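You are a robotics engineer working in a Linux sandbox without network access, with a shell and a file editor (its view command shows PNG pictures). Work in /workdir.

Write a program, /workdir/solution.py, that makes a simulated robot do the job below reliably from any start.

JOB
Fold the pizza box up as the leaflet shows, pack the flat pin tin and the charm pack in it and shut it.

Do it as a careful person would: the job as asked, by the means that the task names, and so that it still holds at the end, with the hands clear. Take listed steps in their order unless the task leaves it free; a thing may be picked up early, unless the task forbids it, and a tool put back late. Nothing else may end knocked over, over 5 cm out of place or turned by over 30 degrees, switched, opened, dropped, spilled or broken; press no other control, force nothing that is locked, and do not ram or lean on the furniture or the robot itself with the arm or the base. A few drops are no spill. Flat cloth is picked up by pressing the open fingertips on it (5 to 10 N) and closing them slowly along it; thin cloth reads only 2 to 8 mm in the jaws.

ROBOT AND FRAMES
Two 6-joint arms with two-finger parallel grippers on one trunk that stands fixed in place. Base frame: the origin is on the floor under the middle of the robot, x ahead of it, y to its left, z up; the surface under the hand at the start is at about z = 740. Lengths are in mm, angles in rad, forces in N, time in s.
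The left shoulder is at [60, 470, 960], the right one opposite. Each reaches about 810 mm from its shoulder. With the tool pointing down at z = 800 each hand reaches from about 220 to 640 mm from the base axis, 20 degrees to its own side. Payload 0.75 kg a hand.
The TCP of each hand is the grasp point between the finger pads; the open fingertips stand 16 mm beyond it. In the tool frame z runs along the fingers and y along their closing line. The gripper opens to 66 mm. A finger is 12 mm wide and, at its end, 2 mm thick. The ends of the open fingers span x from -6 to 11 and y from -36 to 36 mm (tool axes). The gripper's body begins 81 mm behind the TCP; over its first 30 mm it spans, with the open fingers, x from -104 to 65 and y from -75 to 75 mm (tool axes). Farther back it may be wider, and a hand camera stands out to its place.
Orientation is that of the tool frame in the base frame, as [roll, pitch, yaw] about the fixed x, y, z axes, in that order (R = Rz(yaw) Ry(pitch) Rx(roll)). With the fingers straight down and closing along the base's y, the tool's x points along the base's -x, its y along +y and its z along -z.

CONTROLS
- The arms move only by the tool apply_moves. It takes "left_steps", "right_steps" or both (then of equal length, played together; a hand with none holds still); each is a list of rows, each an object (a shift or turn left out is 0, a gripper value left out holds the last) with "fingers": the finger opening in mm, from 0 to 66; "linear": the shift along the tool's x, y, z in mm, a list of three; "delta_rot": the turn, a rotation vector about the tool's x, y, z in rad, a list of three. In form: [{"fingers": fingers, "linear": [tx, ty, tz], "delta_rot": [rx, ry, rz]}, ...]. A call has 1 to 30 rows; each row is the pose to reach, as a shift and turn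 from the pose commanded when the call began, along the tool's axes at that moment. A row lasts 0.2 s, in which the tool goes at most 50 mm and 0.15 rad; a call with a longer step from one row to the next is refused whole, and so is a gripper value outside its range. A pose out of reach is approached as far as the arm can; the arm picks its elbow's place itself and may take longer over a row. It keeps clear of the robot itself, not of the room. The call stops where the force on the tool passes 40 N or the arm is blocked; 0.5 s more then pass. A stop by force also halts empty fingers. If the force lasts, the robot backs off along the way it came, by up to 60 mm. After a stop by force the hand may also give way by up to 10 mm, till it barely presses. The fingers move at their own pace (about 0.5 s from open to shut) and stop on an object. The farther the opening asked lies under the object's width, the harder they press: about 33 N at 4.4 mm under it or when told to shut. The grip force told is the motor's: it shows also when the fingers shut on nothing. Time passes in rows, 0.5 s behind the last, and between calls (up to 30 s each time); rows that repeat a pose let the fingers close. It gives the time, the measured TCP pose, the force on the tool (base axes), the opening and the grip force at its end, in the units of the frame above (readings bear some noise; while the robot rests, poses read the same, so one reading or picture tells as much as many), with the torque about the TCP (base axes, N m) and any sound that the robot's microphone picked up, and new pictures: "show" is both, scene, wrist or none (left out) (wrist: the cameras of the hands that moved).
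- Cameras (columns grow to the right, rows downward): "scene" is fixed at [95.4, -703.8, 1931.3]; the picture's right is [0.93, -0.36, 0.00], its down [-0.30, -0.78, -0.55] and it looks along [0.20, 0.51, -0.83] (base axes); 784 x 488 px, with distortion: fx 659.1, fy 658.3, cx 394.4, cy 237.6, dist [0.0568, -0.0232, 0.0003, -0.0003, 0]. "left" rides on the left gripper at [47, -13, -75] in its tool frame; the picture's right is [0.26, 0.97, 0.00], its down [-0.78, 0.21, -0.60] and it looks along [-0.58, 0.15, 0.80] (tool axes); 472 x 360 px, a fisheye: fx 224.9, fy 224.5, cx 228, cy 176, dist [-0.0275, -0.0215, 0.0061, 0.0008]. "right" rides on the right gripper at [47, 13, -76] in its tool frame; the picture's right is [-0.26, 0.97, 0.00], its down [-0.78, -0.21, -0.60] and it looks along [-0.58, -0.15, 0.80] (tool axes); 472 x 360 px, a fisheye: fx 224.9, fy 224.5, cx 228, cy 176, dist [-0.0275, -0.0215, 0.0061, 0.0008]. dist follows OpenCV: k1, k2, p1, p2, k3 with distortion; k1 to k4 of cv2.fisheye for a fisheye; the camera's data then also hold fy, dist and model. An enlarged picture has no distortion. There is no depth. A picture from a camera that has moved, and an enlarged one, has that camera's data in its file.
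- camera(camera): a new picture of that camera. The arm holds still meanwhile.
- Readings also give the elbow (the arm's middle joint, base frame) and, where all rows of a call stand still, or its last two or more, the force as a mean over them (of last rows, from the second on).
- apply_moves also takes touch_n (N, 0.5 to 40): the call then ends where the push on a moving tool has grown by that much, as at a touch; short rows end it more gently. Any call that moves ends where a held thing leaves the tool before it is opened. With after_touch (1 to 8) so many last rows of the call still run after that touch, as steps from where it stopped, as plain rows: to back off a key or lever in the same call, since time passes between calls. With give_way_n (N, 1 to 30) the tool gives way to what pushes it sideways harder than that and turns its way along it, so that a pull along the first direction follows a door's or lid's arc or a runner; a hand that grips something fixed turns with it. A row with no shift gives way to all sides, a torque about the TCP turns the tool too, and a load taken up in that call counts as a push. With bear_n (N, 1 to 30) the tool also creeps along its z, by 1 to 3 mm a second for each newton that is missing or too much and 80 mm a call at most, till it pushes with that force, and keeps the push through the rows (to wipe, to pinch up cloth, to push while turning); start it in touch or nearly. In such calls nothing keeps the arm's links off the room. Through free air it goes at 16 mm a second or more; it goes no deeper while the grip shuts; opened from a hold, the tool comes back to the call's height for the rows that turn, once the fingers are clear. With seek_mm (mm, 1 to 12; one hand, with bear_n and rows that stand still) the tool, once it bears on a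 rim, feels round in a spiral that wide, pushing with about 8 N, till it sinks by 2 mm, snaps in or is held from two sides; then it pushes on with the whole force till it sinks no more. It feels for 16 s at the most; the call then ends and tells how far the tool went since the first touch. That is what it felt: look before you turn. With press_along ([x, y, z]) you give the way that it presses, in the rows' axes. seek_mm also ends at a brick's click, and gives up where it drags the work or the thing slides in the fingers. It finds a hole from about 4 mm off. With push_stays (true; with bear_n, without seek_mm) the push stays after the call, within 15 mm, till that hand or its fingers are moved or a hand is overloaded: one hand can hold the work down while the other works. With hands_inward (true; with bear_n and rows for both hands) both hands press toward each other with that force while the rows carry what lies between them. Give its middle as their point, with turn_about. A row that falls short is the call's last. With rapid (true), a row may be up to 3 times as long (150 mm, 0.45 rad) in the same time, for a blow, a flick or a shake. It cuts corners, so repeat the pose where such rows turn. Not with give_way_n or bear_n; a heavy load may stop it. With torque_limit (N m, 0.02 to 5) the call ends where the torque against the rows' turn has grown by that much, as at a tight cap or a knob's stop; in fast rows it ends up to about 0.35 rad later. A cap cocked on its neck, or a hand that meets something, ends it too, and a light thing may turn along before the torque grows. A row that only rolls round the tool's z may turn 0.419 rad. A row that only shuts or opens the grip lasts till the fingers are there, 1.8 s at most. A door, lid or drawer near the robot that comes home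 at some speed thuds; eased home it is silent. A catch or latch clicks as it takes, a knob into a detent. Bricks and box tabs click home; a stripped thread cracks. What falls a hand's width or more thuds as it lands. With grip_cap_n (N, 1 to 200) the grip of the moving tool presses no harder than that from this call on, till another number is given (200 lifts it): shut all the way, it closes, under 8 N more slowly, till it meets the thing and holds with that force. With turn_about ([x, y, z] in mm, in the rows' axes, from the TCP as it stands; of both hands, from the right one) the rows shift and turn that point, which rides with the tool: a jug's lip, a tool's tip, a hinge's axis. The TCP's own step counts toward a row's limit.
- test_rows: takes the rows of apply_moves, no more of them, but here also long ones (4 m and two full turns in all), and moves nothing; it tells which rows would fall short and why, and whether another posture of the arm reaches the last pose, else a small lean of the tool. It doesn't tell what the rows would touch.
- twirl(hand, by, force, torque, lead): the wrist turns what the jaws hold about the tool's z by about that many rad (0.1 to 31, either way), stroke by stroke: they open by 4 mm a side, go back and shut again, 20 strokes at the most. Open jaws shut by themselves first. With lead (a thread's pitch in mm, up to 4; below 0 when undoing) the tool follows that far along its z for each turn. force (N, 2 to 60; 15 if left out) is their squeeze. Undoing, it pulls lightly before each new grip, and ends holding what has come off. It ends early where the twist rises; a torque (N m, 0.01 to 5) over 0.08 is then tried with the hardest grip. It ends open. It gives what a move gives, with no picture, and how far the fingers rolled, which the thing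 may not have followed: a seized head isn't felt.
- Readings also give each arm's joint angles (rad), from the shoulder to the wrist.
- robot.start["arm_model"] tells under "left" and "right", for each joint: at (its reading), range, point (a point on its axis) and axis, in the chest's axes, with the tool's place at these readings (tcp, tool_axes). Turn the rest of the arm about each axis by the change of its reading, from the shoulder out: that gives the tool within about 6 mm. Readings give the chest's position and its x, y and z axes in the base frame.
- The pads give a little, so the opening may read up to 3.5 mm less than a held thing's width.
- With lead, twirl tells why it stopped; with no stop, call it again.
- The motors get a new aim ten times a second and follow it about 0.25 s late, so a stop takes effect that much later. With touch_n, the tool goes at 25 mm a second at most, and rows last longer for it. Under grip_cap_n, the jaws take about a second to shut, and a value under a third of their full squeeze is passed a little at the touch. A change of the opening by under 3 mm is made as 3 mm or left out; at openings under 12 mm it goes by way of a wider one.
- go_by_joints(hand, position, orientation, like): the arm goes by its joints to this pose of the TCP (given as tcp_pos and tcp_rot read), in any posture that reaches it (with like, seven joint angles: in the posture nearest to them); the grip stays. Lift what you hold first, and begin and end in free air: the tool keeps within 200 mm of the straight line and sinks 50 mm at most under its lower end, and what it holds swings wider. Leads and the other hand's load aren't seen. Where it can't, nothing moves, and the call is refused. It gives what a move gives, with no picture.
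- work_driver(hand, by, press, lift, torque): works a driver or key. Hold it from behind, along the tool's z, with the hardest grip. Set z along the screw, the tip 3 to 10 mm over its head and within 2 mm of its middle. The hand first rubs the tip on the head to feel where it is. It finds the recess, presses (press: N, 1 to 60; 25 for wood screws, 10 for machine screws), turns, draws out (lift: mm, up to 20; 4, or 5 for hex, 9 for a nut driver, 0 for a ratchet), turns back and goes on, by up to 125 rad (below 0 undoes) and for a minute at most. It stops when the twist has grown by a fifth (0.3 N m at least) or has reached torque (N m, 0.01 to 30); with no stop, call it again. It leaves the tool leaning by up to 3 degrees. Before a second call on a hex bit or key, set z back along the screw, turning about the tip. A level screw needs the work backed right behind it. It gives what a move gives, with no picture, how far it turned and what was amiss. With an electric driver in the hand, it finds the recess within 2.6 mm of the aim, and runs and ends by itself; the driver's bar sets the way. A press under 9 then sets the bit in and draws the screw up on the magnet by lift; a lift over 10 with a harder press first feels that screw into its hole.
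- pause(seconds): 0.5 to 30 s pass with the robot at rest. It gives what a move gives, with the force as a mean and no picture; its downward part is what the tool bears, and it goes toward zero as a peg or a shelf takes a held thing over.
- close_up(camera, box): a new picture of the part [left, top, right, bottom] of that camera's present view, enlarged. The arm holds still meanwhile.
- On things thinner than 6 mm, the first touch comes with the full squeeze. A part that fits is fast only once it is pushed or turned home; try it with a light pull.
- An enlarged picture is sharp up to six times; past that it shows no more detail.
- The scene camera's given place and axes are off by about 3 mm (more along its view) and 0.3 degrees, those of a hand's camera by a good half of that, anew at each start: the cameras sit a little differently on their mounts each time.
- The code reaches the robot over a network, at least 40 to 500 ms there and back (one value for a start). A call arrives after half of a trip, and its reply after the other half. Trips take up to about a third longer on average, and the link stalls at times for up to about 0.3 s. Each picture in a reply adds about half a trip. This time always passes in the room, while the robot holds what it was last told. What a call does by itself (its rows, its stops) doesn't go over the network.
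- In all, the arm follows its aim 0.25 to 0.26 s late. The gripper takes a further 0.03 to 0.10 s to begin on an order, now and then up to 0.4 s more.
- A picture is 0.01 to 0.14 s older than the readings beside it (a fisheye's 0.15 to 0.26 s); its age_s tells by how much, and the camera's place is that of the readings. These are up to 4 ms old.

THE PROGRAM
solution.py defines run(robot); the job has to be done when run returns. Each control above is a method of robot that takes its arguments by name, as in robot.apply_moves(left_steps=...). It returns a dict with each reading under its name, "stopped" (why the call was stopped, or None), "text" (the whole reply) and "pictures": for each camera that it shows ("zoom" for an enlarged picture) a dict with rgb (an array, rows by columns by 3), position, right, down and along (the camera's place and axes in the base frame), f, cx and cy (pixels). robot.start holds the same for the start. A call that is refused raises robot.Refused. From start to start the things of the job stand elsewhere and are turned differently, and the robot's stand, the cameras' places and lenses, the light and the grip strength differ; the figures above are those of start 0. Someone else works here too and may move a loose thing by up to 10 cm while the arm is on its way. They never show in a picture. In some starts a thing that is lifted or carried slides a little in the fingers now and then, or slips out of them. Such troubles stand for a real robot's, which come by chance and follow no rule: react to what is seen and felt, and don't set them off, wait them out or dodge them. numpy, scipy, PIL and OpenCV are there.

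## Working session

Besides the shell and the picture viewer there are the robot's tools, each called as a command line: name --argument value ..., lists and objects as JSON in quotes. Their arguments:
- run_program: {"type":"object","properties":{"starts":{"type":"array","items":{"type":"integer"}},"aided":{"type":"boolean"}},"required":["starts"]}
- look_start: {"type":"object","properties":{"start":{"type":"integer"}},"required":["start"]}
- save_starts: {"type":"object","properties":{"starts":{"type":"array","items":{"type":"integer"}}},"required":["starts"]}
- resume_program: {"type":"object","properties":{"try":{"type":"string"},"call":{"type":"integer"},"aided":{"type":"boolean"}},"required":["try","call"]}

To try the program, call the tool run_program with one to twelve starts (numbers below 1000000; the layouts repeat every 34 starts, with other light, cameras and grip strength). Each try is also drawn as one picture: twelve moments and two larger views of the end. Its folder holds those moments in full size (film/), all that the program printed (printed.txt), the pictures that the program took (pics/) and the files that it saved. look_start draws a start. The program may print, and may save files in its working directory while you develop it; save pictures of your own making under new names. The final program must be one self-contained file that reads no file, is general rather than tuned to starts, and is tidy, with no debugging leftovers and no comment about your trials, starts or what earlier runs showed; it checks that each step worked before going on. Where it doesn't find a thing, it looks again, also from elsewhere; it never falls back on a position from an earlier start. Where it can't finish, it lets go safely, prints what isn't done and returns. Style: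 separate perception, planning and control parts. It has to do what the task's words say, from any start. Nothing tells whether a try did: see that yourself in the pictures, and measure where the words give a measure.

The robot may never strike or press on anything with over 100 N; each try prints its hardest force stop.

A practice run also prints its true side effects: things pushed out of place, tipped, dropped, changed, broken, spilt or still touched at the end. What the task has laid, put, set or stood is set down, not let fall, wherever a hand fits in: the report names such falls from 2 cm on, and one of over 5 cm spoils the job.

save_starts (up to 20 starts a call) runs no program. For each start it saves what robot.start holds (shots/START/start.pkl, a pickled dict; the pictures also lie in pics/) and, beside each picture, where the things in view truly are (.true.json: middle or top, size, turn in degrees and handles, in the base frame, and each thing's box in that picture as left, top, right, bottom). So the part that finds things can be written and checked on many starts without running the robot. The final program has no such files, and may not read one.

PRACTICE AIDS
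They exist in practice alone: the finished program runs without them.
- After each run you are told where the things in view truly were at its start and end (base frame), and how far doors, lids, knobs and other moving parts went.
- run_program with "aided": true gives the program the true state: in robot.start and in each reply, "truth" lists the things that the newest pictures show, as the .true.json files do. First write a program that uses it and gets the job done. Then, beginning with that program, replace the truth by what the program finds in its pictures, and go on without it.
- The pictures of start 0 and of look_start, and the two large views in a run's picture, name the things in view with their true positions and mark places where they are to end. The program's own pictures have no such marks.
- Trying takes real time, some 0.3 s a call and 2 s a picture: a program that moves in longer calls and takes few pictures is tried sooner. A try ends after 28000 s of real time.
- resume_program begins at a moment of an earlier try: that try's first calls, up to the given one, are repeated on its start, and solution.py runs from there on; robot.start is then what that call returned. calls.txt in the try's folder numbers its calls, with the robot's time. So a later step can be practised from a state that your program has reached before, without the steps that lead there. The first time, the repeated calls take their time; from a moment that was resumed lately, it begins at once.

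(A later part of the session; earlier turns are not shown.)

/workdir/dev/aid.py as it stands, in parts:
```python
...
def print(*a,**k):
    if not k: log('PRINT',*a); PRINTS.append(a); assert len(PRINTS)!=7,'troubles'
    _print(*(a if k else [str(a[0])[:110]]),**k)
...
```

View /workdir/m0.png

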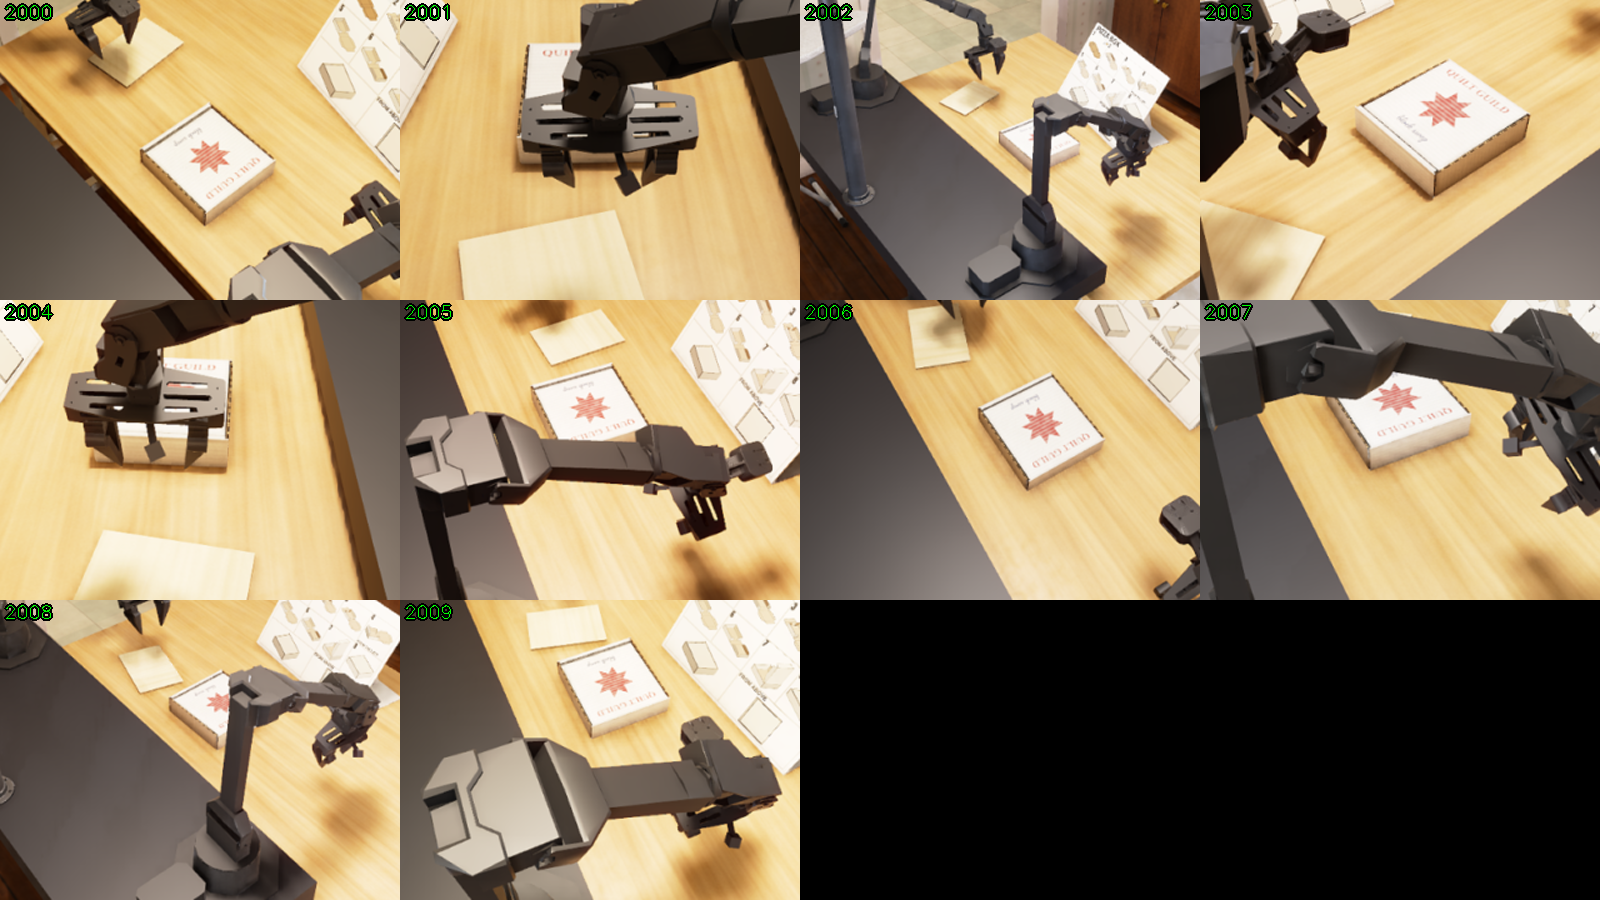

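```bash
cd /workdir && python3 - <<'E'
import cv2,glob,numpy as np
rows=[]
for d in sorted(glob.glob('runs/142_start*')):
    fs=sorted(glob.glob(d+'/pics/*_left.png'))
    print(d,[f[-12:-9] for f in fs[-10:]])
    r=[]
    for f in fs[-8:]:
        im=cv2.resize(cv2.imread(f),(236,180),interpolation=cv2.INTER_AREA)
        t=d[-4:]+' '+f[-12:-9]
        cv2.putText(im,t,(4,14),0,.45,(0,0,0),3);cv2.putText(im,t,(4,14),0,.45,(0,255,0),1)
        r.append(im)
    rows.append(np.hstack(r))
cv2.imwrite('m0.png',np.vstack(rows[:5])); cv2.imwrite('m1.png',np.vstack(rows[5:]))
E
```

```text
runs/142_start2000 ['285', '293', '294', '296', '303', '304', '307', '316', '333', '334']
runs/142_start2001 ['382', '390', '391', '393', '400', '401', '403', '413', '429', '430']
runs/142_start2002 ['310', '317', '318', '320', '328', '329', '331', '341', '357', '358']
runs/142_start2003 ['307', '315', '316', '318', '326', '327', '329', '338', '355', '356']
runs/142_start2004 ['404', '411', '412', '415', '429', '431', '440', '442', '459', '460']
runs/142_start2005 ['334', '341', '342', '345', '352', '353', '355', '365', '381', '382']
runs/142_start2006 ['285', '292', '293', '295', '303', '304', '306', '316', '333', '334']
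runs/142_start2007 ['272', '281', '282', '284', '293', '294', '296', '306', '323', '324']
runs/142_start2008 ['273', '280', '281', '284', '291', '292', '294', '304', '321', '322']
runs/142_start2009 ['286', '294', '295', '297', '305', '306', '308', '318', '335', '336']
```

View /workdir/m0.png

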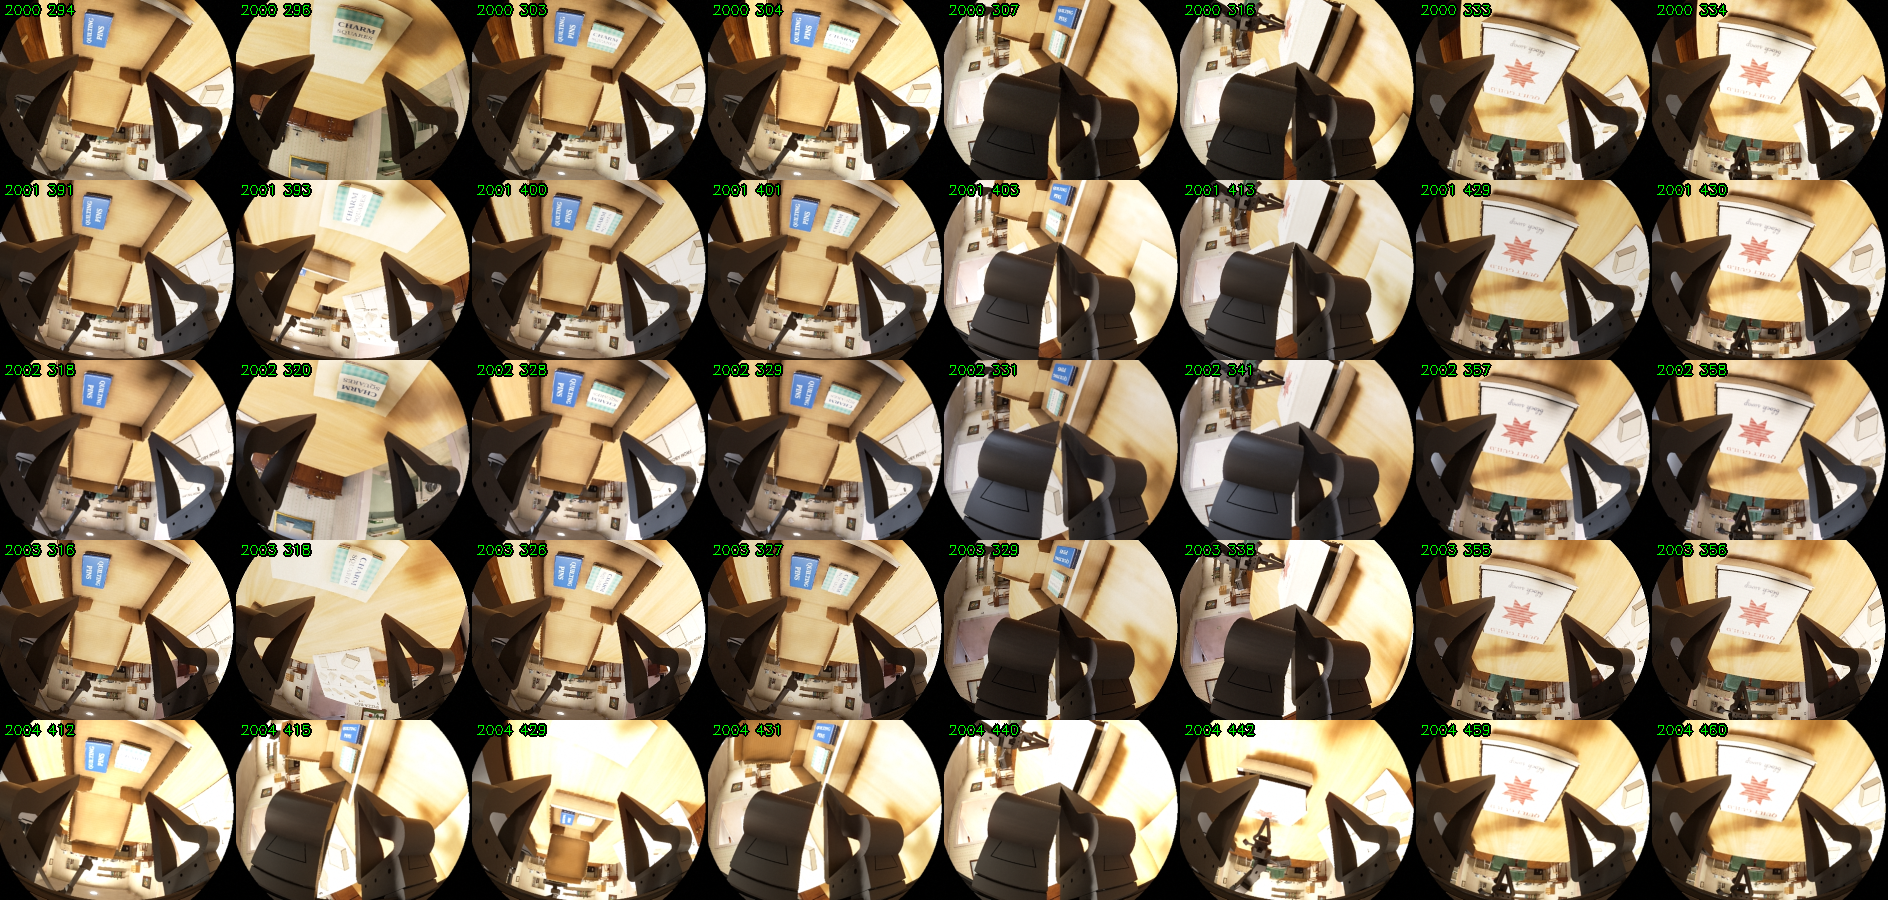

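View /workdir/m1.png

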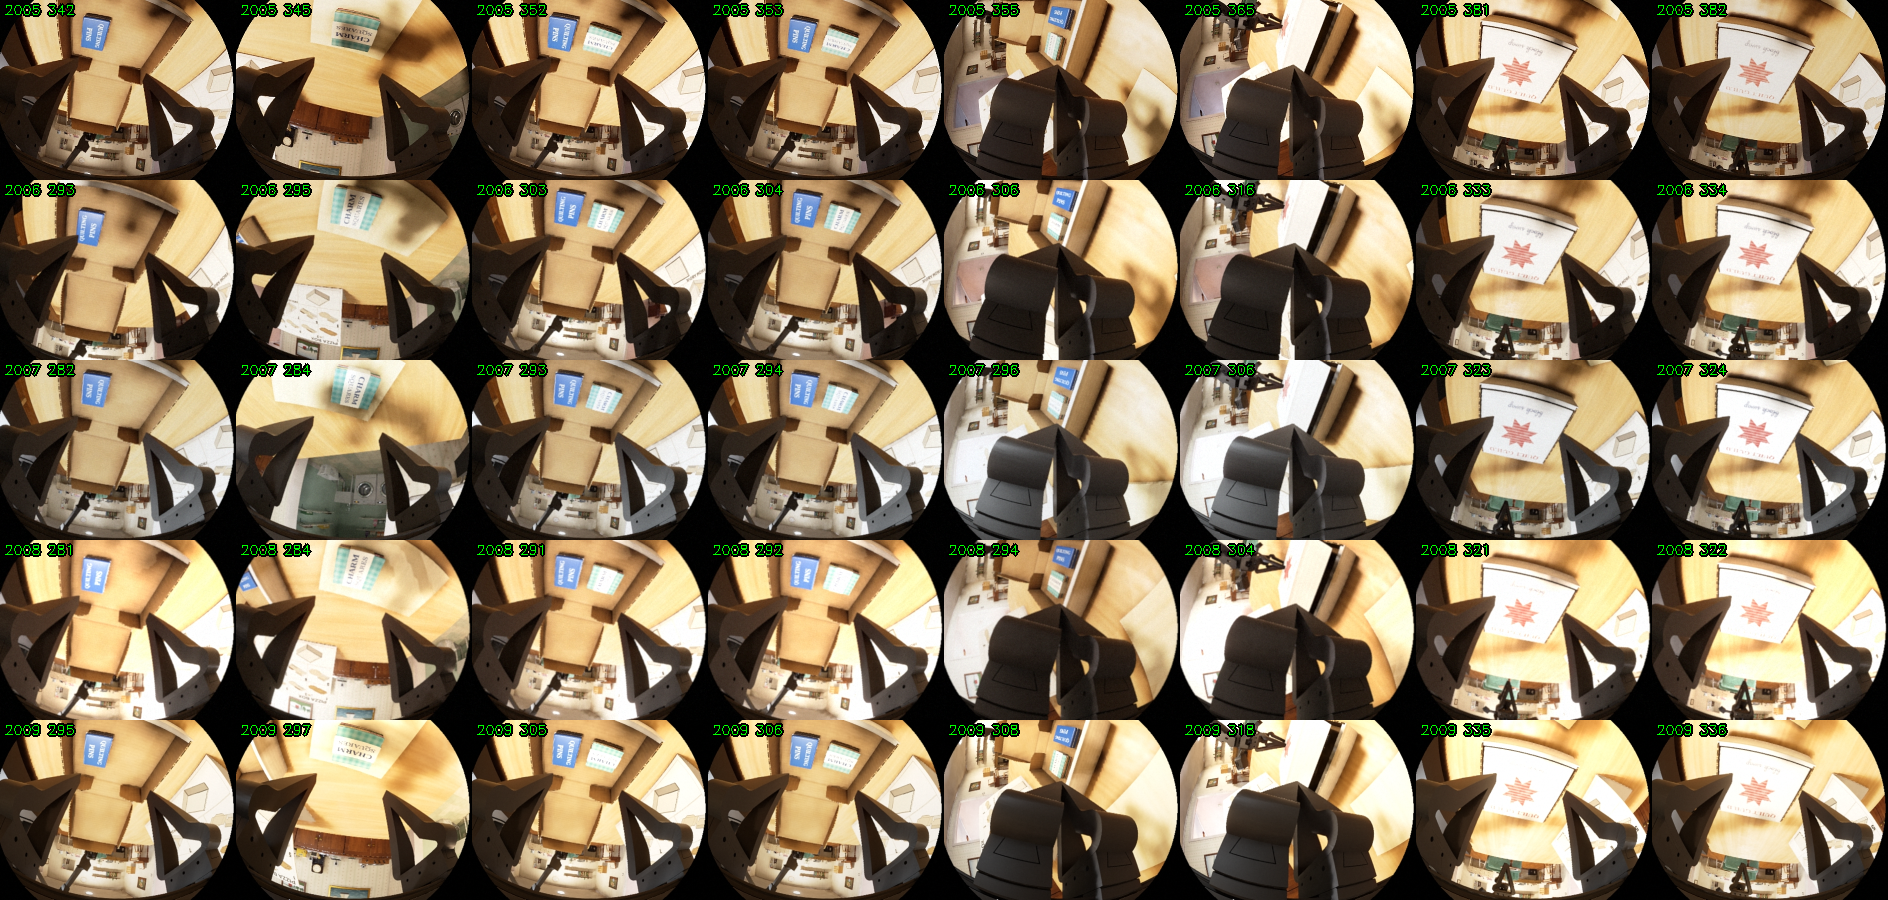

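run_program --starts '[2010,2011,2012,2013,2014,2015,2016,2017,2018,2019,2020,2021]'

```text
start 2010: the program ran to its end; ended at 789 s after 327 calls; force stops 0; side effects: none; picture: runs/143_start2010/film.png
truly, at the start (base frame, mm): pizza box middle [490.0, -40.0, 741.0], turned 180.0 degrees; flat pin tin middle [386.0, 271.0, 756.0], turned -85.0 degrees; pizza box inside top [490.0, -42.0, 743.0], turned 180.0 degrees; charm pack middle [479.0, 286.0, 756.0], turned -76.0 degrees; notions board middle [432.0, 279.0, 744.0], turned -81.0 degrees; pizza box right side middle [374.0, -40.0, 741.0], turned to 0.0 degrees (shut 90.0, open 0.0); pizza box right back ear middle [374.0, -161.0, 741.0], turned to 0.0 degrees (shut 90.0, open 0.0); pizza box right front ear middle [374.0, 82.0, 741.0], turned to -0.0 degrees (shut 90.0, open 0.0); pizza box back wall middle [490.0, -162.0, 741.0], turned to -0.0 degrees (shut 90.0, open 0.0); pizza box right lid wing middle [384.0, -281.0, 741.0], turned to 0.0 degrees (shut 90.0, open 0.0); pizza box inner wall middle [490.0, 136.0, 741.0], turned to 0.0 degrees (shut 90.0, open 0.0); pizza box front wall middle [490.0, 81.0, 741.0], turned to -0.0 degrees (shut 90.0, open 0.0); pizza box wall top middle [490.0, 109.0, 741.0], turned to -0.0 degrees (shut 90.0, open 0.0); pizza box lid middle [490.0, -278.0, 741.0], turned to 0.0 degrees (shut 90.0, open 0.0); pizza box left side middle [606.0, -40.0, 741.0], turned to 0.0 degrees (shut 90.0, open 0.0); pizza box left back ear middle [606.0, -161.0, 741.0], turned to 0.0 degrees (shut 90.0, open 0.0)
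truly, at the end (base frame, mm): notions board middle [432.0, 279.0, 744.0], turned -81.0 degrees; pizza box wall top middle [414.0, 55.0, 790.0], turned to 93.8 degrees (shut 90.0, open 0.0); pizza box front wall middle [414.0, 59.0, 766.0], turned to 89.4 degrees (shut 90.0, open 0.0); pizza box inner wall middle [414.0, 52.0, 766.0], turned to 85.3 degrees (shut 90.0, open 0.0); pizza box lid flap middle [414.0, 47.0, 768.0], turned to 86.5 degrees (shut 90.0, open 0.0); pizza box lid middle [411.0, -45.0, 789.0], turned to 93.2 degrees (shut 90.0, open 0.0); pizza box right side middle [319.0, -35.0, 766.0], turned to 89.7 degrees (shut 90.0, open 0.0); pizza box right lid wing middle [325.0, -39.0, 770.0], turned to 93.6 degrees (shut 90.0, open 0.0); pizza box back wall middle [407.0, -136.0, 766.0], turned to 87.5 degrees (shut 90.0, open 0.0); pizza box left side middle [502.0, -41.0, 766.0], turned to 90.6 degrees (shut 90.0, open 0.0)
truly, parts that move: pizza box right side turns from 90 (shut) to 0 (open) degrees: 0 at the start, -0.4 to 151.5 on the way, 89.7 at the end; pizza box right back ear turns from 90 (shut) to 0 (open) degrees: 0 at the start, -37.1 to 165.6 on the way, 89.4 at the end; pizza box right front ear turns from 90 (shut) to 0 (open) degrees: -0 at the start, -36.7 to 160.9 on the way, 89.6 at the end; pizza box back wall turns from 90 (shut) to 0 (open) degrees: -0 at the start, -0.6 to 90.5 on the way, 87.5 at the end; pizza box right lid wing turns from 90 (shut) to 0 (open) degrees: 0 at the start, 0 to 172 on the way, 93.6 at the end; pizza box inner wall turns from 90 (shut) to 0 (open) degrees: 0 at the start, 0 to 110.7 on the way, 85.3 at the end; pizza box front wall turns from 90 (shut) to 0 (open) degrees: -0 at the start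, -0 to 90.5 on the way, 89.4 at the end; pizza box wall top turns from 90 (shut) to 0 (open) degrees: -0 at the start, -0.1 to 97.6 on the way, 93.8 at the end
The box is folded, packed and shut.

start 2011: the program ran to its end; ended at 830 s after 321 calls; force stops 0; side effects: none; picture: runs/143_start2011/film.png
truly, at the start (base frame, mm): pizza box middle [440.0, -140.0, 741.0], turned 180.0 degrees; flat pin tin middle [447.0, 266.0, 756.0], turned 148.0 degrees; pizza box inside top [440.0, -142.0, 743.0], turned 180.0 degrees; charm pack middle [403.0, 183.0, 756.0], turned 157.0 degrees; pizza box back wall middle [440.0, -262.0, 741.0], turned to -0.0 degrees (shut 90.0, open 0.0); pizza box right back ear middle [324.0, -261.0, 741.0], turned to 0.0 degrees (shut 90.0, open 0.0); pizza box right side middle [324.0, -140.0, 741.0], turned to 0.0 degrees (shut 90.0, open 0.0); notions board middle [425.0, 224.0, 744.0], turned 152.0 degrees; pizza box left back ear middle [556.0, -261.0, 741.0], turned to 0.0 degrees (shut 90.0, open 0.0); pizza box left side middle [556.0, -140.0, 741.0], turned to 0.0 degrees (shut 90.0, open 0.0); pizza box lid middle [440.0, -378.0, 741.0], turned to 0.0 degrees (shut 90.0, open 0.0); pizza box right lid wing middle [334.0, -381.0, 741.0], turned to 0.0 degrees (shut 90.0, open 0.0); pizza box inner wall middle [440.0, 36.0, 741.0], turned to 0.0 degrees (shut 90.0, open 0.0); pizza box front wall middle [440.0, -19.0, 741.0], turned to -0.0 degrees (shut 90.0, open 0.0); pizza box wall top middle [440.0, 9.0, 741.0], turned to -0.0 degrees (shut 90.0, open 0.0); pizza box right front ear middle [324.0, -18.0, 741.0], turned to -0.0 degrees (shut 90.0, open 0.0)
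truly, at the end (base frame, mm): notions board middle [427.0, 223.0, 744.0], turned 152.0 degrees; pizza box wall top middle [405.0, 50.0, 791.0], turned to 90.1 degrees (shut 90.0, open 0.0); pizza box front wall middle [405.0, 53.0, 766.0], turned to 89.4 degrees (shut 90.0, open 0.0); pizza box inner wall middle [405.0, 46.0, 766.0], turned to 89.1 degrees (shut 90.0, open 0.0); pizza box lid flap middle [405.0, 41.0, 768.0], turned to 86.3 degrees (shut 90.0, open 0.0); pizza box lid middle [404.0, -51.0, 789.0], turned to 93.4 degrees (shut 90.0, open 0.0); pizza box right side middle [312.0, -43.0, 766.0], turned to 89.4 degrees (shut 90.0, open 0.0); pizza box right lid wing middle [318.0, -47.0, 770.0], turned to 92.8 degrees (shut 90.0, open 0.0); pizza box left side middle [495.0, -45.0, 766.0], turned to 90.8 degrees (shut 90.0, open 0.0); pizza box back wall middle [403.0, -141.0, 766.0], turned to 87.5 degrees (shut 90.0, open 0.0)
truly, parts that move: pizza box back wall turns from 90 (shut) to 0 (open) degrees: -0 at the start, -0.1 to 90.5 on the way, 87.5 at the end; pizza box right back ear turns from 90 (shut) to 0 (open) degrees: 0 at the start, -37.2 to 163.1 on the way, 89.4 at the end; pizza box right side turns from 90 (shut) to 0 (open) degrees: 0 at the start, 0 to 151.4 on the way, 89.4 at the end; pizza box left back ear turns from 90 (shut) to 0 (open) degrees: 0 at the start, -33.9 to 163.7 on the way, 89.5 at the end; pizza box left side turns from 90 (shut) to 0 (open) degrees: 0 at the start, 0 to 150.3 on the way, 90.8 at the end; pizza box lid turns from 90 (shut) to 0 (open) degrees: 0 at the start, -1.2 to 93.4 on the way, 93.4 at the end; pizza box right lid wing turns from 90 (shut) to 0 (open) degrees: 0 at the start, 0 to 170.6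 on the way, 92.8 at the end; pizza box inner wall turns from 90 (shut) to 0 (open) degrees: 0 at the start, 0 to 110.9 on the way, 89.1 at the end
Trying again to crease the side walls: the jaws missed the card
The box is folded, packed and shut.

start 2012: the program ran to its end; ended at 719 s after 273 calls; force stops 0; side effects: none; picture: runs/143_start2012/film.png
truly, at the start (base frame, mm): pizza box middle [390.0, -90.0, 741.0], turned 180.0 degrees; flat pin tin middle [320.0, 224.0, 756.0], turned -109.0 degrees; pizza box inside top [390.0, -92.0, 743.0], turned 180.0 degrees; charm pack middle [411.0, 200.0, 756.0], turned -100.0 degrees; pizza box back wall middle [390.0, -212.0, 741.0], turned to -0.0 degrees (shut 90.0, open 0.0); pizza box left side middle [506.0, -90.0, 741.0], turned to 0.0 degrees (shut 90.0, open 0.0); pizza box right side middle [274.0, -90.0, 741.0], turned to 0.0 degrees (shut 90.0, open 0.0); notions board middle [365.0, 212.0, 744.0], turned -105.0 degrees; pizza box left back ear middle [506.0, -211.0, 741.0], turned to 0.0 degrees (shut 90.0, open 0.0); pizza box front wall middle [390.0, 31.0, 741.0], turned to -0.0 degrees (shut 90.0, open 0.0); pizza box right back ear middle [274.0, -211.0, 741.0], turned to 0.0 degrees (shut 90.0, open 0.0); pizza box wall top middle [390.0, 59.0, 741.0], turned to -0.0 degrees (shut 90.0, open 0.0); pizza box left front ear middle [506.0, 32.0, 741.0], turned to -0.0 degrees (shut 90.0, open 0.0); pizza box right front ear middle [274.0, 32.0, 741.0], turned to -0.0 degrees (shut 90.0, open 0.0); pizza box inner wall middle [390.0, 86.0, 741.0], turned to 0.0 degrees (shut 90.0, open 0.0); pizza box lid middle [390.0, -328.0, 741.0], turned to 0.0 degrees (shut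 90.0, open 0.0)
truly, at the end (base frame, mm): notions board middle [365.0, 212.0, 744.0], turned -105.0 degrees; pizza box wall top middle [404.0, 56.0, 790.0], turned to 91.8 degrees (shut 90.0, open 0.0); pizza box front wall middle [404.0, 59.0, 766.0], turned to 89.4 degrees (shut 90.0, open 0.0); pizza box inner wall middle [404.0, 52.0, 766.0], turned to 87.4 degrees (shut 90.0, open 0.0); pizza box lid flap middle [404.0, 48.0, 767.0], turned to 86.2 degrees (shut 90.0, open 0.0); pizza box lid middle [405.0, -45.0, 789.0], turned to 93.5 degrees (shut 90.0, open 0.0); pizza box right side middle [313.0, -38.0, 766.0], turned to 89.4 degrees (shut 90.0, open 0.0); pizza box right lid wing middle [319.0, -42.0, 770.0], turned to 93.3 degrees (shut 90.0, open 0.0); pizza box back wall middle [405.0, -135.0, 766.0], turned to 87.5 degrees (shut 90.0, open 0.0); pizza box left side middle [496.0, -37.0, 766.0], turned to 90.1 degrees (shut 90.0, open 0.0); pizza box right back ear middle [341.0, -132.0, 766.0], turned to 89.4 degrees (shut 90.0, open 0.0); pizza box leaflet middle [703.0, -148.0, 873.0], turned -93.0 degrees
truly, parts that move: pizza box back wall turns from 90 (shut) to 0 (open) degrees: -0 at the start, -0 to 90.5 on the way, 87.5 at the end; pizza box left side turns from 90 (shut) to 0 (open) degrees: 0 at the start, 0 to 151.5 on the way, 90.1 at the end; pizza box right side turns from 90 (shut) to 0 (open) degrees: 0 at the start, -0.4 to 150.9 on the way, 89.4 at the end; pizza box left back ear turns from 90 (shut) to 0 (open) degrees: 0 at the start, -37.9 to 165.1 on the way, 89.4 at the end; pizza box front wall turns from 90 (shut) to 0 (open) degrees: -0 at the start, -0 to 90.5 on the way, 89.4 at the end; pizza box right back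 ear turns from 90 (shut) to 0 (open) degrees: 0 at the start, -35.1 to 163.3 on the way, 89.4 at the end; pizza box wall top turns from 90 (shut) to 0 (open) degrees: -0 at the start, -0.1 to 97.1 on the way, 91.8 at the end; pizza box left front ear turns from 90 (shut) to 0 (open) degrees: -0 at the start, -37.5 to 164.3 on the way, 89.6 at the end
The box is folded, packed and shut.

start 2013: the program ran to its end; ended at 693 s after 273 calls; force stops 0; side effects: none; picture: runs/143_start2013/film.png
truly, at the start (base frame, mm): pizza box middle [440.0, -140.0, 741.0], turned 180.0 degrees; flat pin tin middle [423.0, 274.0, 756.0], turned -168.0 degrees; pizza box inside top [440.0, -142.0, 743.0], turned 180.0 degrees; charm pack middle [448.0, 183.0, 756.0], turned -159.0 degrees; pizza box right side middle [324.0, -140.0, 741.0], turned to 0.0 degrees (shut 90.0, open 0.0); pizza box right back ear middle [324.0, -261.0, 741.0], turned to 0.0 degrees (shut 90.0, open 0.0); pizza box back wall middle [440.0, -262.0, 741.0], turned to -0.0 degrees (shut 90.0, open 0.0); pizza box right front ear middle [324.0, -18.0, 741.0], turned to -0.0 degrees (shut 90.0, open 0.0); pizza box front wall middle [440.0, -19.0, 741.0], turned to -0.0 degrees (shut 90.0, open 0.0); pizza box left side middle [556.0, -140.0, 741.0], turned to 0.0 degrees (shut 90.0, open 0.0); pizza box wall top middle [440.0, 9.0, 741.0], turned to -0.0 degrees (shut 90.0, open 0.0); pizza box left back ear middle [556.0, -261.0, 741.0], turned to 0.0 degrees (shut 90.0, open 0.0); pizza box right lid wing middle [334.0, -381.0, 741.0], turned to 0.0 degrees (shut 90.0, open 0.0); pizza box lid middle [440.0, -378.0, 741.0], turned to 0.0 degrees (shut 90.0, open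 0.0); pizza box inner wall middle [440.0, 36.0, 741.0], turned to 0.0 degrees (shut 90.0, open 0.0); pizza box left front ear middle [556.0, -18.0, 741.0], turned to -0.0 degrees (shut 90.0, open 0.0)
truly, at the end (base frame, mm): notions board middle [437.0, 227.0, 744.0], turned -164.0 degrees; pizza box wall top middle [405.0, 49.0, 791.0], turned to 88.2 degrees (shut 90.0, open 0.0); pizza box front wall middle [405.0, 52.0, 766.0], turned to 89.4 degrees (shut 90.0, open 0.0); pizza box inner wall middle [405.0, 45.0, 767.0], turned to 90.9 degrees (shut 90.0, open 0.0); pizza box lid flap middle [405.0, 41.0, 766.0], turned to 86.0 degrees (shut 90.0, open 0.0); pizza box lid middle [404.0, -52.0, 788.0], turned to 93.7 degrees (shut 90.0, open 0.0); pizza box right side middle [312.0, -43.0, 766.0], turned to 89.4 degrees (shut 90.0, open 0.0); pizza box right lid wing middle [318.0, -48.0, 769.0], turned to 93.4 degrees (shut 90.0, open 0.0); pizza box back wall middle [402.0, -142.0, 766.0], turned to 87.5 degrees (shut 90.0, open 0.0); pizza box left side middle [495.0, -46.0, 766.0], turned to 90.5 degrees (shut 90.0, open 0.0)
truly, parts that move: pizza box right side turns from 90 (shut) to 0 (open) degrees: 0 at the start, 0 to 151.5 on the way, 89.4 at the end; pizza box right back ear turns from 90 (shut) to 0 (open) degrees: 0 at the start, -38.8 to 160 on the way, 89.5 at the end; pizza box back wall turns from 90 (shut) to 0 (open) degrees: -0 at the start, -0.5 to 90.5 on the way, 87.5 at the end; pizza box right front ear turns from 90 (shut) to 0 (open) degrees: -0 at the start, -38.4 to 163.5 on the way, 89.6 at the end; pizza box front wall turns from 90 (shut) to 0 (open) degrees: -0 at the start, -0 to 90 on the way, 89.4 at the end;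 pizza box left side turns from 90 (shut) to 0 (open) degrees: 0 at the start, 0 to 152.6 on the way, 90.5 at the end; pizza box wall top turns from 90 (shut) to 0 (open) degrees: -0 at the start, -0 to 97.6 on the way, 88.2 at the end; pizza box left back ear turns from 90 (shut) to 0 (open) degrees: 0 at the start, -41.9 to 164.9 on the way, 89.5 at the end
The box is folded, packed and shut.

start 2014: the program ran to its end; ended at 702 s after 285 calls; force stops 0; side effects: none; picture: runs/143_start2014/film.png
truly, at the start (base frame, mm): pizza box middle [390.0, -140.0, 741.0], turned -180.0 degrees; flat pin tin middle [430.0, 236.0, 756.0], turned 176.0 degrees; pizza box inside top [390.0, -142.0, 743.0], turned -180.0 degrees; charm pack middle [430.0, 142.0, 756.0], turned -175.0 degrees; pizza box right side middle [274.0, -140.0, 741.0], turned to 0.0 degrees (shut 90.0, open 0.0); pizza box right back ear middle [274.0, -261.0, 741.0], turned to 0.0 degrees (shut 90.0, open 0.0); pizza box back wall middle [390.0, -262.0, 741.0], turned to -0.0 degrees (shut 90.0, open 0.0); pizza box right front ear middle [274.0, -18.0, 741.0], turned to -0.0 degrees (shut 90.0, open 0.0); pizza box front wall middle [390.0, -19.0, 741.0], turned to -0.0 degrees (shut 90.0, open 0.0); pizza box wall top middle [390.0, 9.0, 741.0], turned to -0.0 degrees (shut 90.0, open 0.0); pizza box left side middle [506.0, -140.0, 741.0], turned to 0.0 degrees (shut 90.0, open 0.0); pizza box inner wall middle [390.0, 36.0, 741.0], turned to 0.0 degrees (shut 90.0, open 0.0); pizza box left back ear middle [506.0, -261.0, 741.0], turned to 0.0 degrees (shut 90.0, open 0.0); notions board middle [430.0, 189.0, 744.0], turned -180.0 degrees; pizza box left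 front ear middle [506.0, -18.0, 741.0], turned to -0.0 degrees (shut 90.0, open 0.0); pizza box right lid wing middle [284.0, -381.0, 741.0], turned to 0.0 degrees (shut 90.0, open 0.0)
truly, at the end (base frame, mm): notions board middle [429.0, 191.0, 744.0], turned -180.0 degrees; pizza box wall top middle [410.0, 55.0, 790.0], turned to 93.6 degrees (shut 90.0, open 0.0); pizza box front wall middle [410.0, 58.0, 766.0], turned to 89.4 degrees (shut 90.0, open 0.0); pizza box inner wall middle [410.0, 51.0, 766.0], turned to 85.5 degrees (shut 90.0, open 0.0); pizza box lid flap middle [410.0, 46.0, 766.0], turned to 86.0 degrees (shut 90.0, open 0.0); pizza box lid middle [411.0, -46.0, 788.0], turned to 93.7 degrees (shut 90.0, open 0.0); pizza box right side middle [319.0, -39.0, 766.0], turned to 89.7 degrees (shut 90.0, open 0.0); pizza box right lid wing middle [325.0, -44.0, 769.0], turned to 92.3 degrees (shut 90.0, open 0.0); pizza box back wall middle [411.0, -136.0, 766.0], turned to 87.5 degrees (shut 90.0, open 0.0); pizza box left side middle [502.0, -38.0, 766.0], turned to 90.3 degrees (shut 90.0, open 0.0); pizza box leaflet middle [755.0, -213.0, 873.0], turned -87.0 degrees
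truly, parts that move: pizza box right side turns from 90 (shut) to 0 (open) degrees: 0 at the start, 0 to 151.7 on the way, 89.7 at the end; pizza box right back ear turns from 90 (shut) to 0 (open) degrees: 0 at the start, -38 to 165.7 on the way, 89.4 at the end; pizza box back wall turns from 90 (shut) to 0 (open) degrees: -0 at the start, -0.1 to 90.5 on the way, 87.5 at the end; pizza box right front ear turns from 90 (shut) to 0 (open) degrees: -0 at the start, -37.6 to 159.9 on the way, 89.6 at the end; pizza box front wall turns from 90 (shut) to 0 (open) degrees: -0 at the start, -0 to 90.5 on the way, 89.4 at the end; pizza box wall top turns from 90 (shut) to 0 (open) degrees: -0 at the start, -0 to 97.4 on the way, 93.6 at the end; pizza box left side turns from 90 (shut) to 0 (open) degrees: 0 at the start, 0 to 150.8 on the way, 90.3 at the end; pizza box inner wall turns from 90 (shut) to 0 (open) degrees: 0 at the start, 0 to 109.7 on the way, 85.5 at the end
The box is folded, packed and shut.

start 2015: the program ran to its end; ended at 814 s after 334 calls; force stops 0; side effects: none; picture: runs/143_start2015/film.png
truly, at the start (base frame, mm): pizza box middle [440.0, -90.0, 741.0], turned 180.0 degrees; flat pin tin middle [435.0, 209.0, 756.0], turned 30.0 degrees; pizza box inside top [440.0, -92.0, 743.0], turned 180.0 degrees; charm pack middle [383.0, 287.0, 756.0], turned 39.0 degrees; pizza box back wall middle [440.0, -212.0, 741.0], turned to -0.0 degrees (shut 90.0, open 0.0); pizza box right back ear middle [324.0, -211.0, 741.0], turned to 0.0 degrees (shut 90.0, open 0.0); pizza box right side middle [324.0, -90.0, 741.0], turned to 0.0 degrees (shut 90.0, open 0.0); pizza box right front ear middle [324.0, 32.0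, 741.0], turned to -0.0 degrees (shut 90.0, open 0.0); pizza box left back ear middle [556.0, -211.0, 741.0], turned to 0.0 degrees (shut 90.0, open 0.0); pizza box left side middle [556.0, -90.0, 741.0], turned to 0.0 degrees (shut 90.0, open 0.0); pizza box lid middle [440.0, -328.0, 741.0], turned to 0.0 degrees (shut 90.0, open 0.0); pizza box inner wall middle [440.0, 86.0, 741.0], turned to 0.0 degrees (shut 90.0, open 0.0); notions board middle [409.0, 248.0, 744.0], turned 34.0 degrees; pizza box right lid wing middle [334.0, -331.0, 741.0], turned to 0.0 degrees (shut 90.0, open 0.0); pizza box front wall middle [440.0, 31.0, 741.0], turned to -0.0 degrees (shut 90.0, open 0.0); pizza box wall top middle [440.0, 59.0, 741.0], turned to -0.0 degrees (shut 90.0, open 0.0)
truly, at the end (base frame, mm): notions board middle [414.0, 245.0, 744.0], turned 34.0 degrees; pizza box wall top middle [420.0, 48.0, 790.0], turned to 94.4 degrees (shut 90.0, open 0.0); pizza box front wall middle [421.0, 51.0, 766.0], turned to 89.4 degrees (shut 90.0, open 0.0); pizza box inner wall middle [420.0, 44.0, 766.0], turned to 84.7 degrees (shut 90.0, open 0.0); pizza box lid flap middle [420.0, 40.0, 764.0], turned to 85.4 degrees (shut 90.0, open 0.0); pizza box lid middle [416.0, -53.0, 787.0], turned to 94.3 degrees (shut 90.0, open 0.0); pizza box right side middle [325.0, -41.0, 766.0], turned to 89.7 degrees (shut 90.0, open 0.0); pizza box right lid wing middle [330.0, -46.0, 768.0], turned to 91.4 degrees (shut 90.0, open 0.0); pizza box left side middle [508.0, -50.0, 766.0], turned to 89.9 degrees (shut 90.0, open 0.0); pizza box back wall middle [412.0, -143.0, 766.0], turned to 87.6 degrees (shut 90.0, open 0.0)
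truly, parts that move: pizza box back wall turns from 90 (shut) to 0 (open) degrees: -0 at the start, -0.7 to 90.5 on the way, 87.6 at the end; pizza box right back ear turns from 90 (shut) to 0 (open) degrees: 0 at the start, -52.4 to 167 on the way, 89.4 at the end; pizza box right side turns from 90 (shut) to 0 (open) degrees: 0 at the start, -0.1 to 155.5 on the way, 89.7 at the end; pizza box right front ear turns from 90 (shut) to 0 (open) degrees: -0 at the start, -52.1 to 157.4 on the way, 89.6 at the end; pizza box left back ear turns from 90 (shut) to 0 (open) degrees: 0 at the start, -37.2 to 172 on the way, 89.4 at the end; pizza box left side turns from 90 (shut) to 0 (open) degrees: 0 at the start, 0 to 151.4 on the way, 89.9 at the end; pizza box lid turns from 90 (shut) to 0 (open) degrees: 0 at the start, -1.4 to 94.3 on the way, 94.3 at the end; pizza box inner wall turns from 90 (shut) to 0 (open) degrees: 0 at the start, 0 to 110.6 on the way, 84.7 at the end
The box is folded, packed and shut.

start 2016: the program ran to its end; ended at 758 s after 307 calls; force stops 0; side effects: none; picture: runs/143_start2016/film.png
truly, at the start (base frame, mm): pizza box middle [390.0, -90.0, 741.0], turned 180.0 degrees; flat pin tin middle [307.0, 198.0, 756.0], turned -19.0 degrees; pizza box inside top [390.0, -92.0, 743.0], turned 180.0 degrees; charm pack middle [332.0, 289.0, 756.0], turned -10.0 degrees; pizza box right side middle [274.0, -90.0, 741.0], turned to 0.0 degrees (shut 90.0, open 0.0); notions board middle [320.0, 243.0, 744.0], turned -15.0 degrees; pizza box back wall middle [390.0, -212.0, 741.0], turned to -0.0 degrees (shut 90.0, open 0.0); pizza box front wall middle [390.0, 31.0, 741.0], turned to -0.0 degrees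 (shut 90.0, open 0.0); pizza box right back ear middle [274.0, -211.0, 741.0], turned to 0.0 degrees (shut 90.0, open 0.0); pizza box right front ear middle [274.0, 32.0, 741.0], turned to -0.0 degrees (shut 90.0, open 0.0); pizza box wall top middle [390.0, 59.0, 741.0], turned to -0.0 degrees (shut 90.0, open 0.0); pizza box left side middle [506.0, -90.0, 741.0], turned to 0.0 degrees (shut 90.0, open 0.0); pizza box inner wall middle [390.0, 86.0, 741.0], turned to 0.0 degrees (shut 90.0, open 0.0); pizza box left back ear middle [506.0, -211.0, 741.0], turned to 0.0 degrees (shut 90.0, open 0.0); pizza box left front ear middle [506.0, 32.0, 741.0], turned to -0.0 degrees (shut 90.0, open 0.0); pizza box lid middle [390.0, -328.0, 741.0], turned to 0.0 degrees (shut 90.0, open 0.0)
truly, at the end (base frame, mm): notions board middle [320.0, 243.0, 744.0], turned -15.0 degrees; pizza box wall top middle [402.0, 57.0, 791.0], turned to 89.5 degrees (shut 90.0, open 0.0); pizza box front wall middle [401.0, 61.0, 766.0], turned to 89.4 degrees (shut 90.0, open 0.0); pizza box inner wall middle [402.0, 54.0, 766.0], turned to 89.7 degrees (shut 90.0, open 0.0); pizza box lid flap middle [402.0, 49.0, 767.0], turned to 86.3 degrees (shut 90.0, open 0.0); pizza box lid middle [404.0, -43.0, 789.0], turned to 93.4 degrees (shut 90.0, open 0.0); pizza box right side middle [312.0, -38.0, 766.0], turned to 89.4 degrees (shut 90.0, open 0.0); pizza box right lid wing middle [318.0, -42.0, 770.0], turned to 93.5 degrees (shut 90.0, open 0.0); pizza box back wall middle [406.0, -134.0, 766.0], turned to 87.5 degrees (shut 90.0, open 0.0); pizza box left side middle [495.0, -34.0, 766.0], turned to 90.0 degrees (shut 90.0, open 0.0)
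truly, parts that move: pizza box right side turns from 90 (shut) to 0 (open) degrees: 0 at the start, -0.2 to 151.9 on the way, 89.4 at the end; pizza box back wall turns from 90 (shut) to 0 (open) degrees: -0 at the start, -0.3 to 90.5 on the way, 87.5 at the end; pizza box front wall turns from 90 (shut) to 0 (open) degrees: -0 at the start, -0 to 90.5 on the way, 89.4 at the end; pizza box right back ear turns from 90 (shut) to 0 (open) degrees: 0 at the start, -37.5 to 162.8 on the way, 89.4 at the end; pizza box right front ear turns from 90 (shut) to 0 (open) degrees: -0 at the start, -37.1 to 164.7 on the way, 89.6 at the end; pizza box wall top turns from 90 (shut) to 0 (open) degrees: -0 at the start, -0.1 to 97.3 on the way, 89.5 at the end; pizza box left side turns from 90 (shut) to 0 (open) degrees: 0 at the start, 0 to 151.8 on the way, 90 at the end; pizza box inner wall turns from 90 (shut) to 0 (open) degrees: 0 at the start, 0 to 109.4 on the way, 89.7 at the end
The box is folded, packed and shut.

start 2017: the program ran to its end; ended at 357 s after 166 calls; force stops 0; side effects: none; picture: runs/143_start2017/film.png
truly, at the start (base frame, mm): pizza box middle [390.0, -90.0, 741.0], turned 180.0 degrees; flat pin tin middle [467.0, 228.0, 756.0], turned 9.0 degrees; pizza box inside top [390.0, -92.0, 743.0], turned 180.0 degrees; charm pack middle [446.0, 319.0, 756.0], turned 18.0 degrees; pizza box back wall middle [390.0, -212.0, 741.0], turned to -0.0 degrees (shut 90.0, open 0.0); pizza box left side middle [506.0, -90.0, 741.0], turned to 0.0 degrees (shut 90.0, open 0.0); pizza box inner wall middle [390.0, 86.0, 741.0], turned to 0.0 degrees (shut 90.0, open 0.0); notions board middle [457.0, 274.0, 744.0], turned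 13.0 degrees; pizza box left back ear middle [506.0, -211.0, 741.0], turned to 0.0 degrees (shut 90.0, open 0.0); pizza box right side middle [274.0, -90.0, 741.0], turned to 0.0 degrees (shut 90.0, open 0.0); pizza box wall top middle [390.0, 59.0, 741.0], turned to -0.0 degrees (shut 90.0, open 0.0); pizza box right back ear middle [274.0, -211.0, 741.0], turned to 0.0 degrees (shut 90.0, open 0.0); pizza box front wall middle [390.0, 31.0, 741.0], turned to -0.0 degrees (shut 90.0, open 0.0); pizza box lid middle [390.0, -328.0, 741.0], turned to 0.0 degrees (shut 90.0, open 0.0); pizza box left front ear middle [506.0, 32.0, 741.0], turned to -0.0 degrees (shut 90.0, open 0.0); pizza box right front ear middle [274.0, 32.0, 741.0], turned to -0.0 degrees (shut 90.0, open 0.0)
truly, at the end (base frame, mm): pizza box middle [394.0, -106.0, 741.0], turned 177.0 degrees; flat pin tin middle [467.0, 228.0, 756.0], turned 9.0 degrees; pizza box inside top [393.0, -108.0, 743.0], turned 177.0 degrees; charm pack middle [446.0, 319.0, 756.0], turned 18.0 degrees; pizza box lid middle [380.0, -343.0, 742.0], turned to -0.8 degrees (shut 90.0, open 0.0); pizza box lid flap middle [373.0, -454.0, 742.0], turned to 0.0 degrees (shut 90.0, open 0.0); pizza box right lid wing middle [273.0, -340.0, 742.0], turned to 1.4 degrees (shut 90.0, open 0.0); pizza box inner wall middle [404.0, 70.0, 742.0], turned to -0.0 degrees (shut 90.0, open 0.0); pizza box wall top middle [402.0, 43.0, 742.0], turned to 0.1 degrees (shut 90.0, open 0.0); pizza box left lid wing middle [486.0, -352.0, 742.0], turned to 1.4 degrees (shut 90.0, open 0.0); notions board middle [457.0, 274.0, 744.0], turned 13.0 degrees; pizza box front wall middle [401.0, 15.0, 742.0], turned to 0.0 degrees (shut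 90.0, open 0.0); pizza box back wall middle [386.0, -227.0, 742.0], turned to 0.7 degrees (shut 90.0, open 0.0); pizza box right front ear middle [285.0, 23.0, 746.0], turned to 0.1 degrees (shut 90.0, open 0.0); pizza box right back ear middle [271.0, -220.0, 747.0], turned to 0.5 degrees (shut 90.0, open 0.0); pizza box left front ear middle [503.0, 9.0, 765.0], turned to -16.5 degrees (shut 90.0, open 0.0)
truly, parts that move: pizza box back wall turns from 90 (shut) to 0 (open) degrees: -0 at the start, -0 to 8.9 on the way, 0.7 at the end; pizza box left side turns from 90 (shut) to 0 (open) degrees: 0 at the start, 0 to 150.5 on the way, 84.2 at the end; pizza box inner wall turns from 90 (shut) to 0 (open) degrees: 0 at the start, 0 to 0 on the way, -0 at the end; pizza box left back ear turns from 90 (shut) to 0 (open) degrees: 0 at the start, -34.7 to 0.5 on the way, -16.8 at the end; pizza box right side turns from 90 (shut) to 0 (open) degrees: 0 at the start, 0 to 11.6 on the way, 11.6 at the end; pizza box wall top turns from 90 (shut) to 0 (open) degrees: -0 at the start, -0.1 to 0.1 on the way, 0.1 at the end; pizza box right back ear turns from 90 (shut) to 0 (open) degrees: 0 at the start, -0.4 to 0.5 on the way, 0.5 at the end; pizza box front wall turns from 90 (shut) to 0 (open) degrees: -0 at the start, -0 to 1.1 on the way, 0 at the end
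Trying again to fold the side walls up: a pose was out of reach
Trying again to fold the side walls up: a pose was out of reach
Trying again to fold the side walls up: a pose was out of reach
Trying again to fold the side walls up: a pose was out of reach
Trying again to fold the side walls up: a pose was out of reach
Trying again to fold the side walls up: a pose was out of reach
Trying again to fold the side walls up: a pose was out of reach
Gave up at: fold the side walls up. Not done: fold the side walls up, turn the ears in, fold the front wall and latch it, fold the wings and the flap up, raise the back wall, pack the things, shut the lid.

start 2018: the program ran to its end; ended at 765 s after 293 calls; force stops 0; side effects: none; picture: runs/143_start2018/film.png
truly, at the start (base frame, mm): pizza box middle [390.0, -40.0, 741.0], turned 180.0 degrees; flat pin tin middle [295.0, 274.0, 756.0], turned -19.0 degrees; pizza box inside top [390.0, -42.0, 743.0], turned 180.0 degrees; charm pack middle [319.0, 365.0, 756.0], turned -10.0 degrees; pizza box right side middle [274.0, -40.0, 741.0], turned to 0.0 degrees (shut 90.0, open 0.0); pizza box front wall middle [390.0, 81.0, 741.0], turned to -0.0 degrees (shut 90.0, open 0.0); pizza box back wall middle [390.0, -162.0, 741.0], turned to -0.0 degrees (shut 90.0, open 0.0); pizza box right front ear middle [274.0, 82.0, 741.0], turned to -0.0 degrees (shut 90.0, open 0.0); pizza box wall top middle [390.0, 109.0, 741.0], turned to -0.0 degrees (shut 90.0, open 0.0); pizza box right back ear middle [274.0, -161.0, 741.0], turned to 0.0 degrees (shut 90.0, open 0.0); pizza box left side middle [506.0, -40.0, 741.0], turned to 0.0 degrees (shut 90.0, open 0.0); pizza box inner wall middle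 [390.0, 136.0, 741.0], turned to 0.0 degrees (shut 90.0, open 0.0); pizza box left front ear middle [506.0, 82.0, 741.0], turned to -0.0 degrees (shut 90.0, open 0.0); notions board middle [307.0, 320.0, 744.0], turned -15.0 degrees; pizza box left back ear middle [506.0, -161.0, 741.0], turned to 0.0 degrees (shut 90.0, open 0.0); pizza box lid middle [390.0, -278.0, 741.0], turned to 0.0 degrees (shut 90.0, open 0.0)
truly, at the end (base frame, mm): notions board middle [311.0, 316.0, 744.0], turned -15.0 degrees; pizza box wall top middle [411.0, 48.0, 790.0], turned to 92.9 degrees (shut 90.0, open 0.0); pizza box front wall middle [411.0, 51.0, 766.0], turned to 89.4 degrees (shut 90.0, open 0.0); pizza box inner wall middle [411.0, 44.0, 766.0], turned to 86.2 degrees (shut 90.0, open 0.0); pizza box lid flap middle [411.0, 40.0, 766.0], turned to 86.0 degrees (shut 90.0, open 0.0); pizza box lid middle [409.0, -53.0, 788.0], turned to 93.7 degrees (shut 90.0, open 0.0); pizza box right side middle [318.0, -44.0, 766.0], turned to 89.6 degrees (shut 90.0, open 0.0); pizza box right lid wing middle [324.0, -48.0, 769.0], turned to 93.8 degrees (shut 90.0, open 0.0); pizza box left side middle [500.0, -47.0, 766.0], turned to 91.1 degrees (shut 90.0, open 0.0); pizza box back wall middle [408.0, -143.0, 766.0], turned to 87.5 degrees (shut 90.0, open 0.0); pizza box leaflet middle [707.0, -36.0, 873.0], turned -82.0 degrees
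truly, parts that move: pizza box right side turns from 90 (shut) to 0 (open) degrees: 0 at the start, 0 to 150.1 on the way, 89.6 at the end; pizza box front wall turns from 90 (shut) to 0 (open) degrees: -0 at the start, -0 to 90.5 on the way, 89.4 at the end; pizza box back wall turns from 90 (shut) to 0 (open) degrees: -0 at the start, -0 to 90.5 on the way, 87.5 at the end; pizza box right front ear turns from 90 (shut) to 0 (open) degrees: -0 at the start, -31.9 to 162.5 on the way, 89.6 at the end; pizza box wall top turns from 90 (shut) to 0 (open) degrees: -0 at the start, -0 to 97.4 on the way, 92.9 at the end; pizza box right back ear turns from 90 (shut) to 0 (open) degrees: 0 at the start, -32.3 to 164.6 on the way, 89.4 at the end; pizza box left side turns from 90 (shut) to 0 (open) degrees: 0 at the start, 0 to 154.8 on the way, 91.1 at the end; pizza box inner wall turns from 90 (shut) to 0 (open) degrees: 0 at the start, 0 to 111.1 on the way, 86.2 at the end
The box is folded, packed and shut.

start 2019: the program ran to its end; ended at 700 s after 289 calls; force stops 0; side effects: none; picture: runs/143_start2019/film.png
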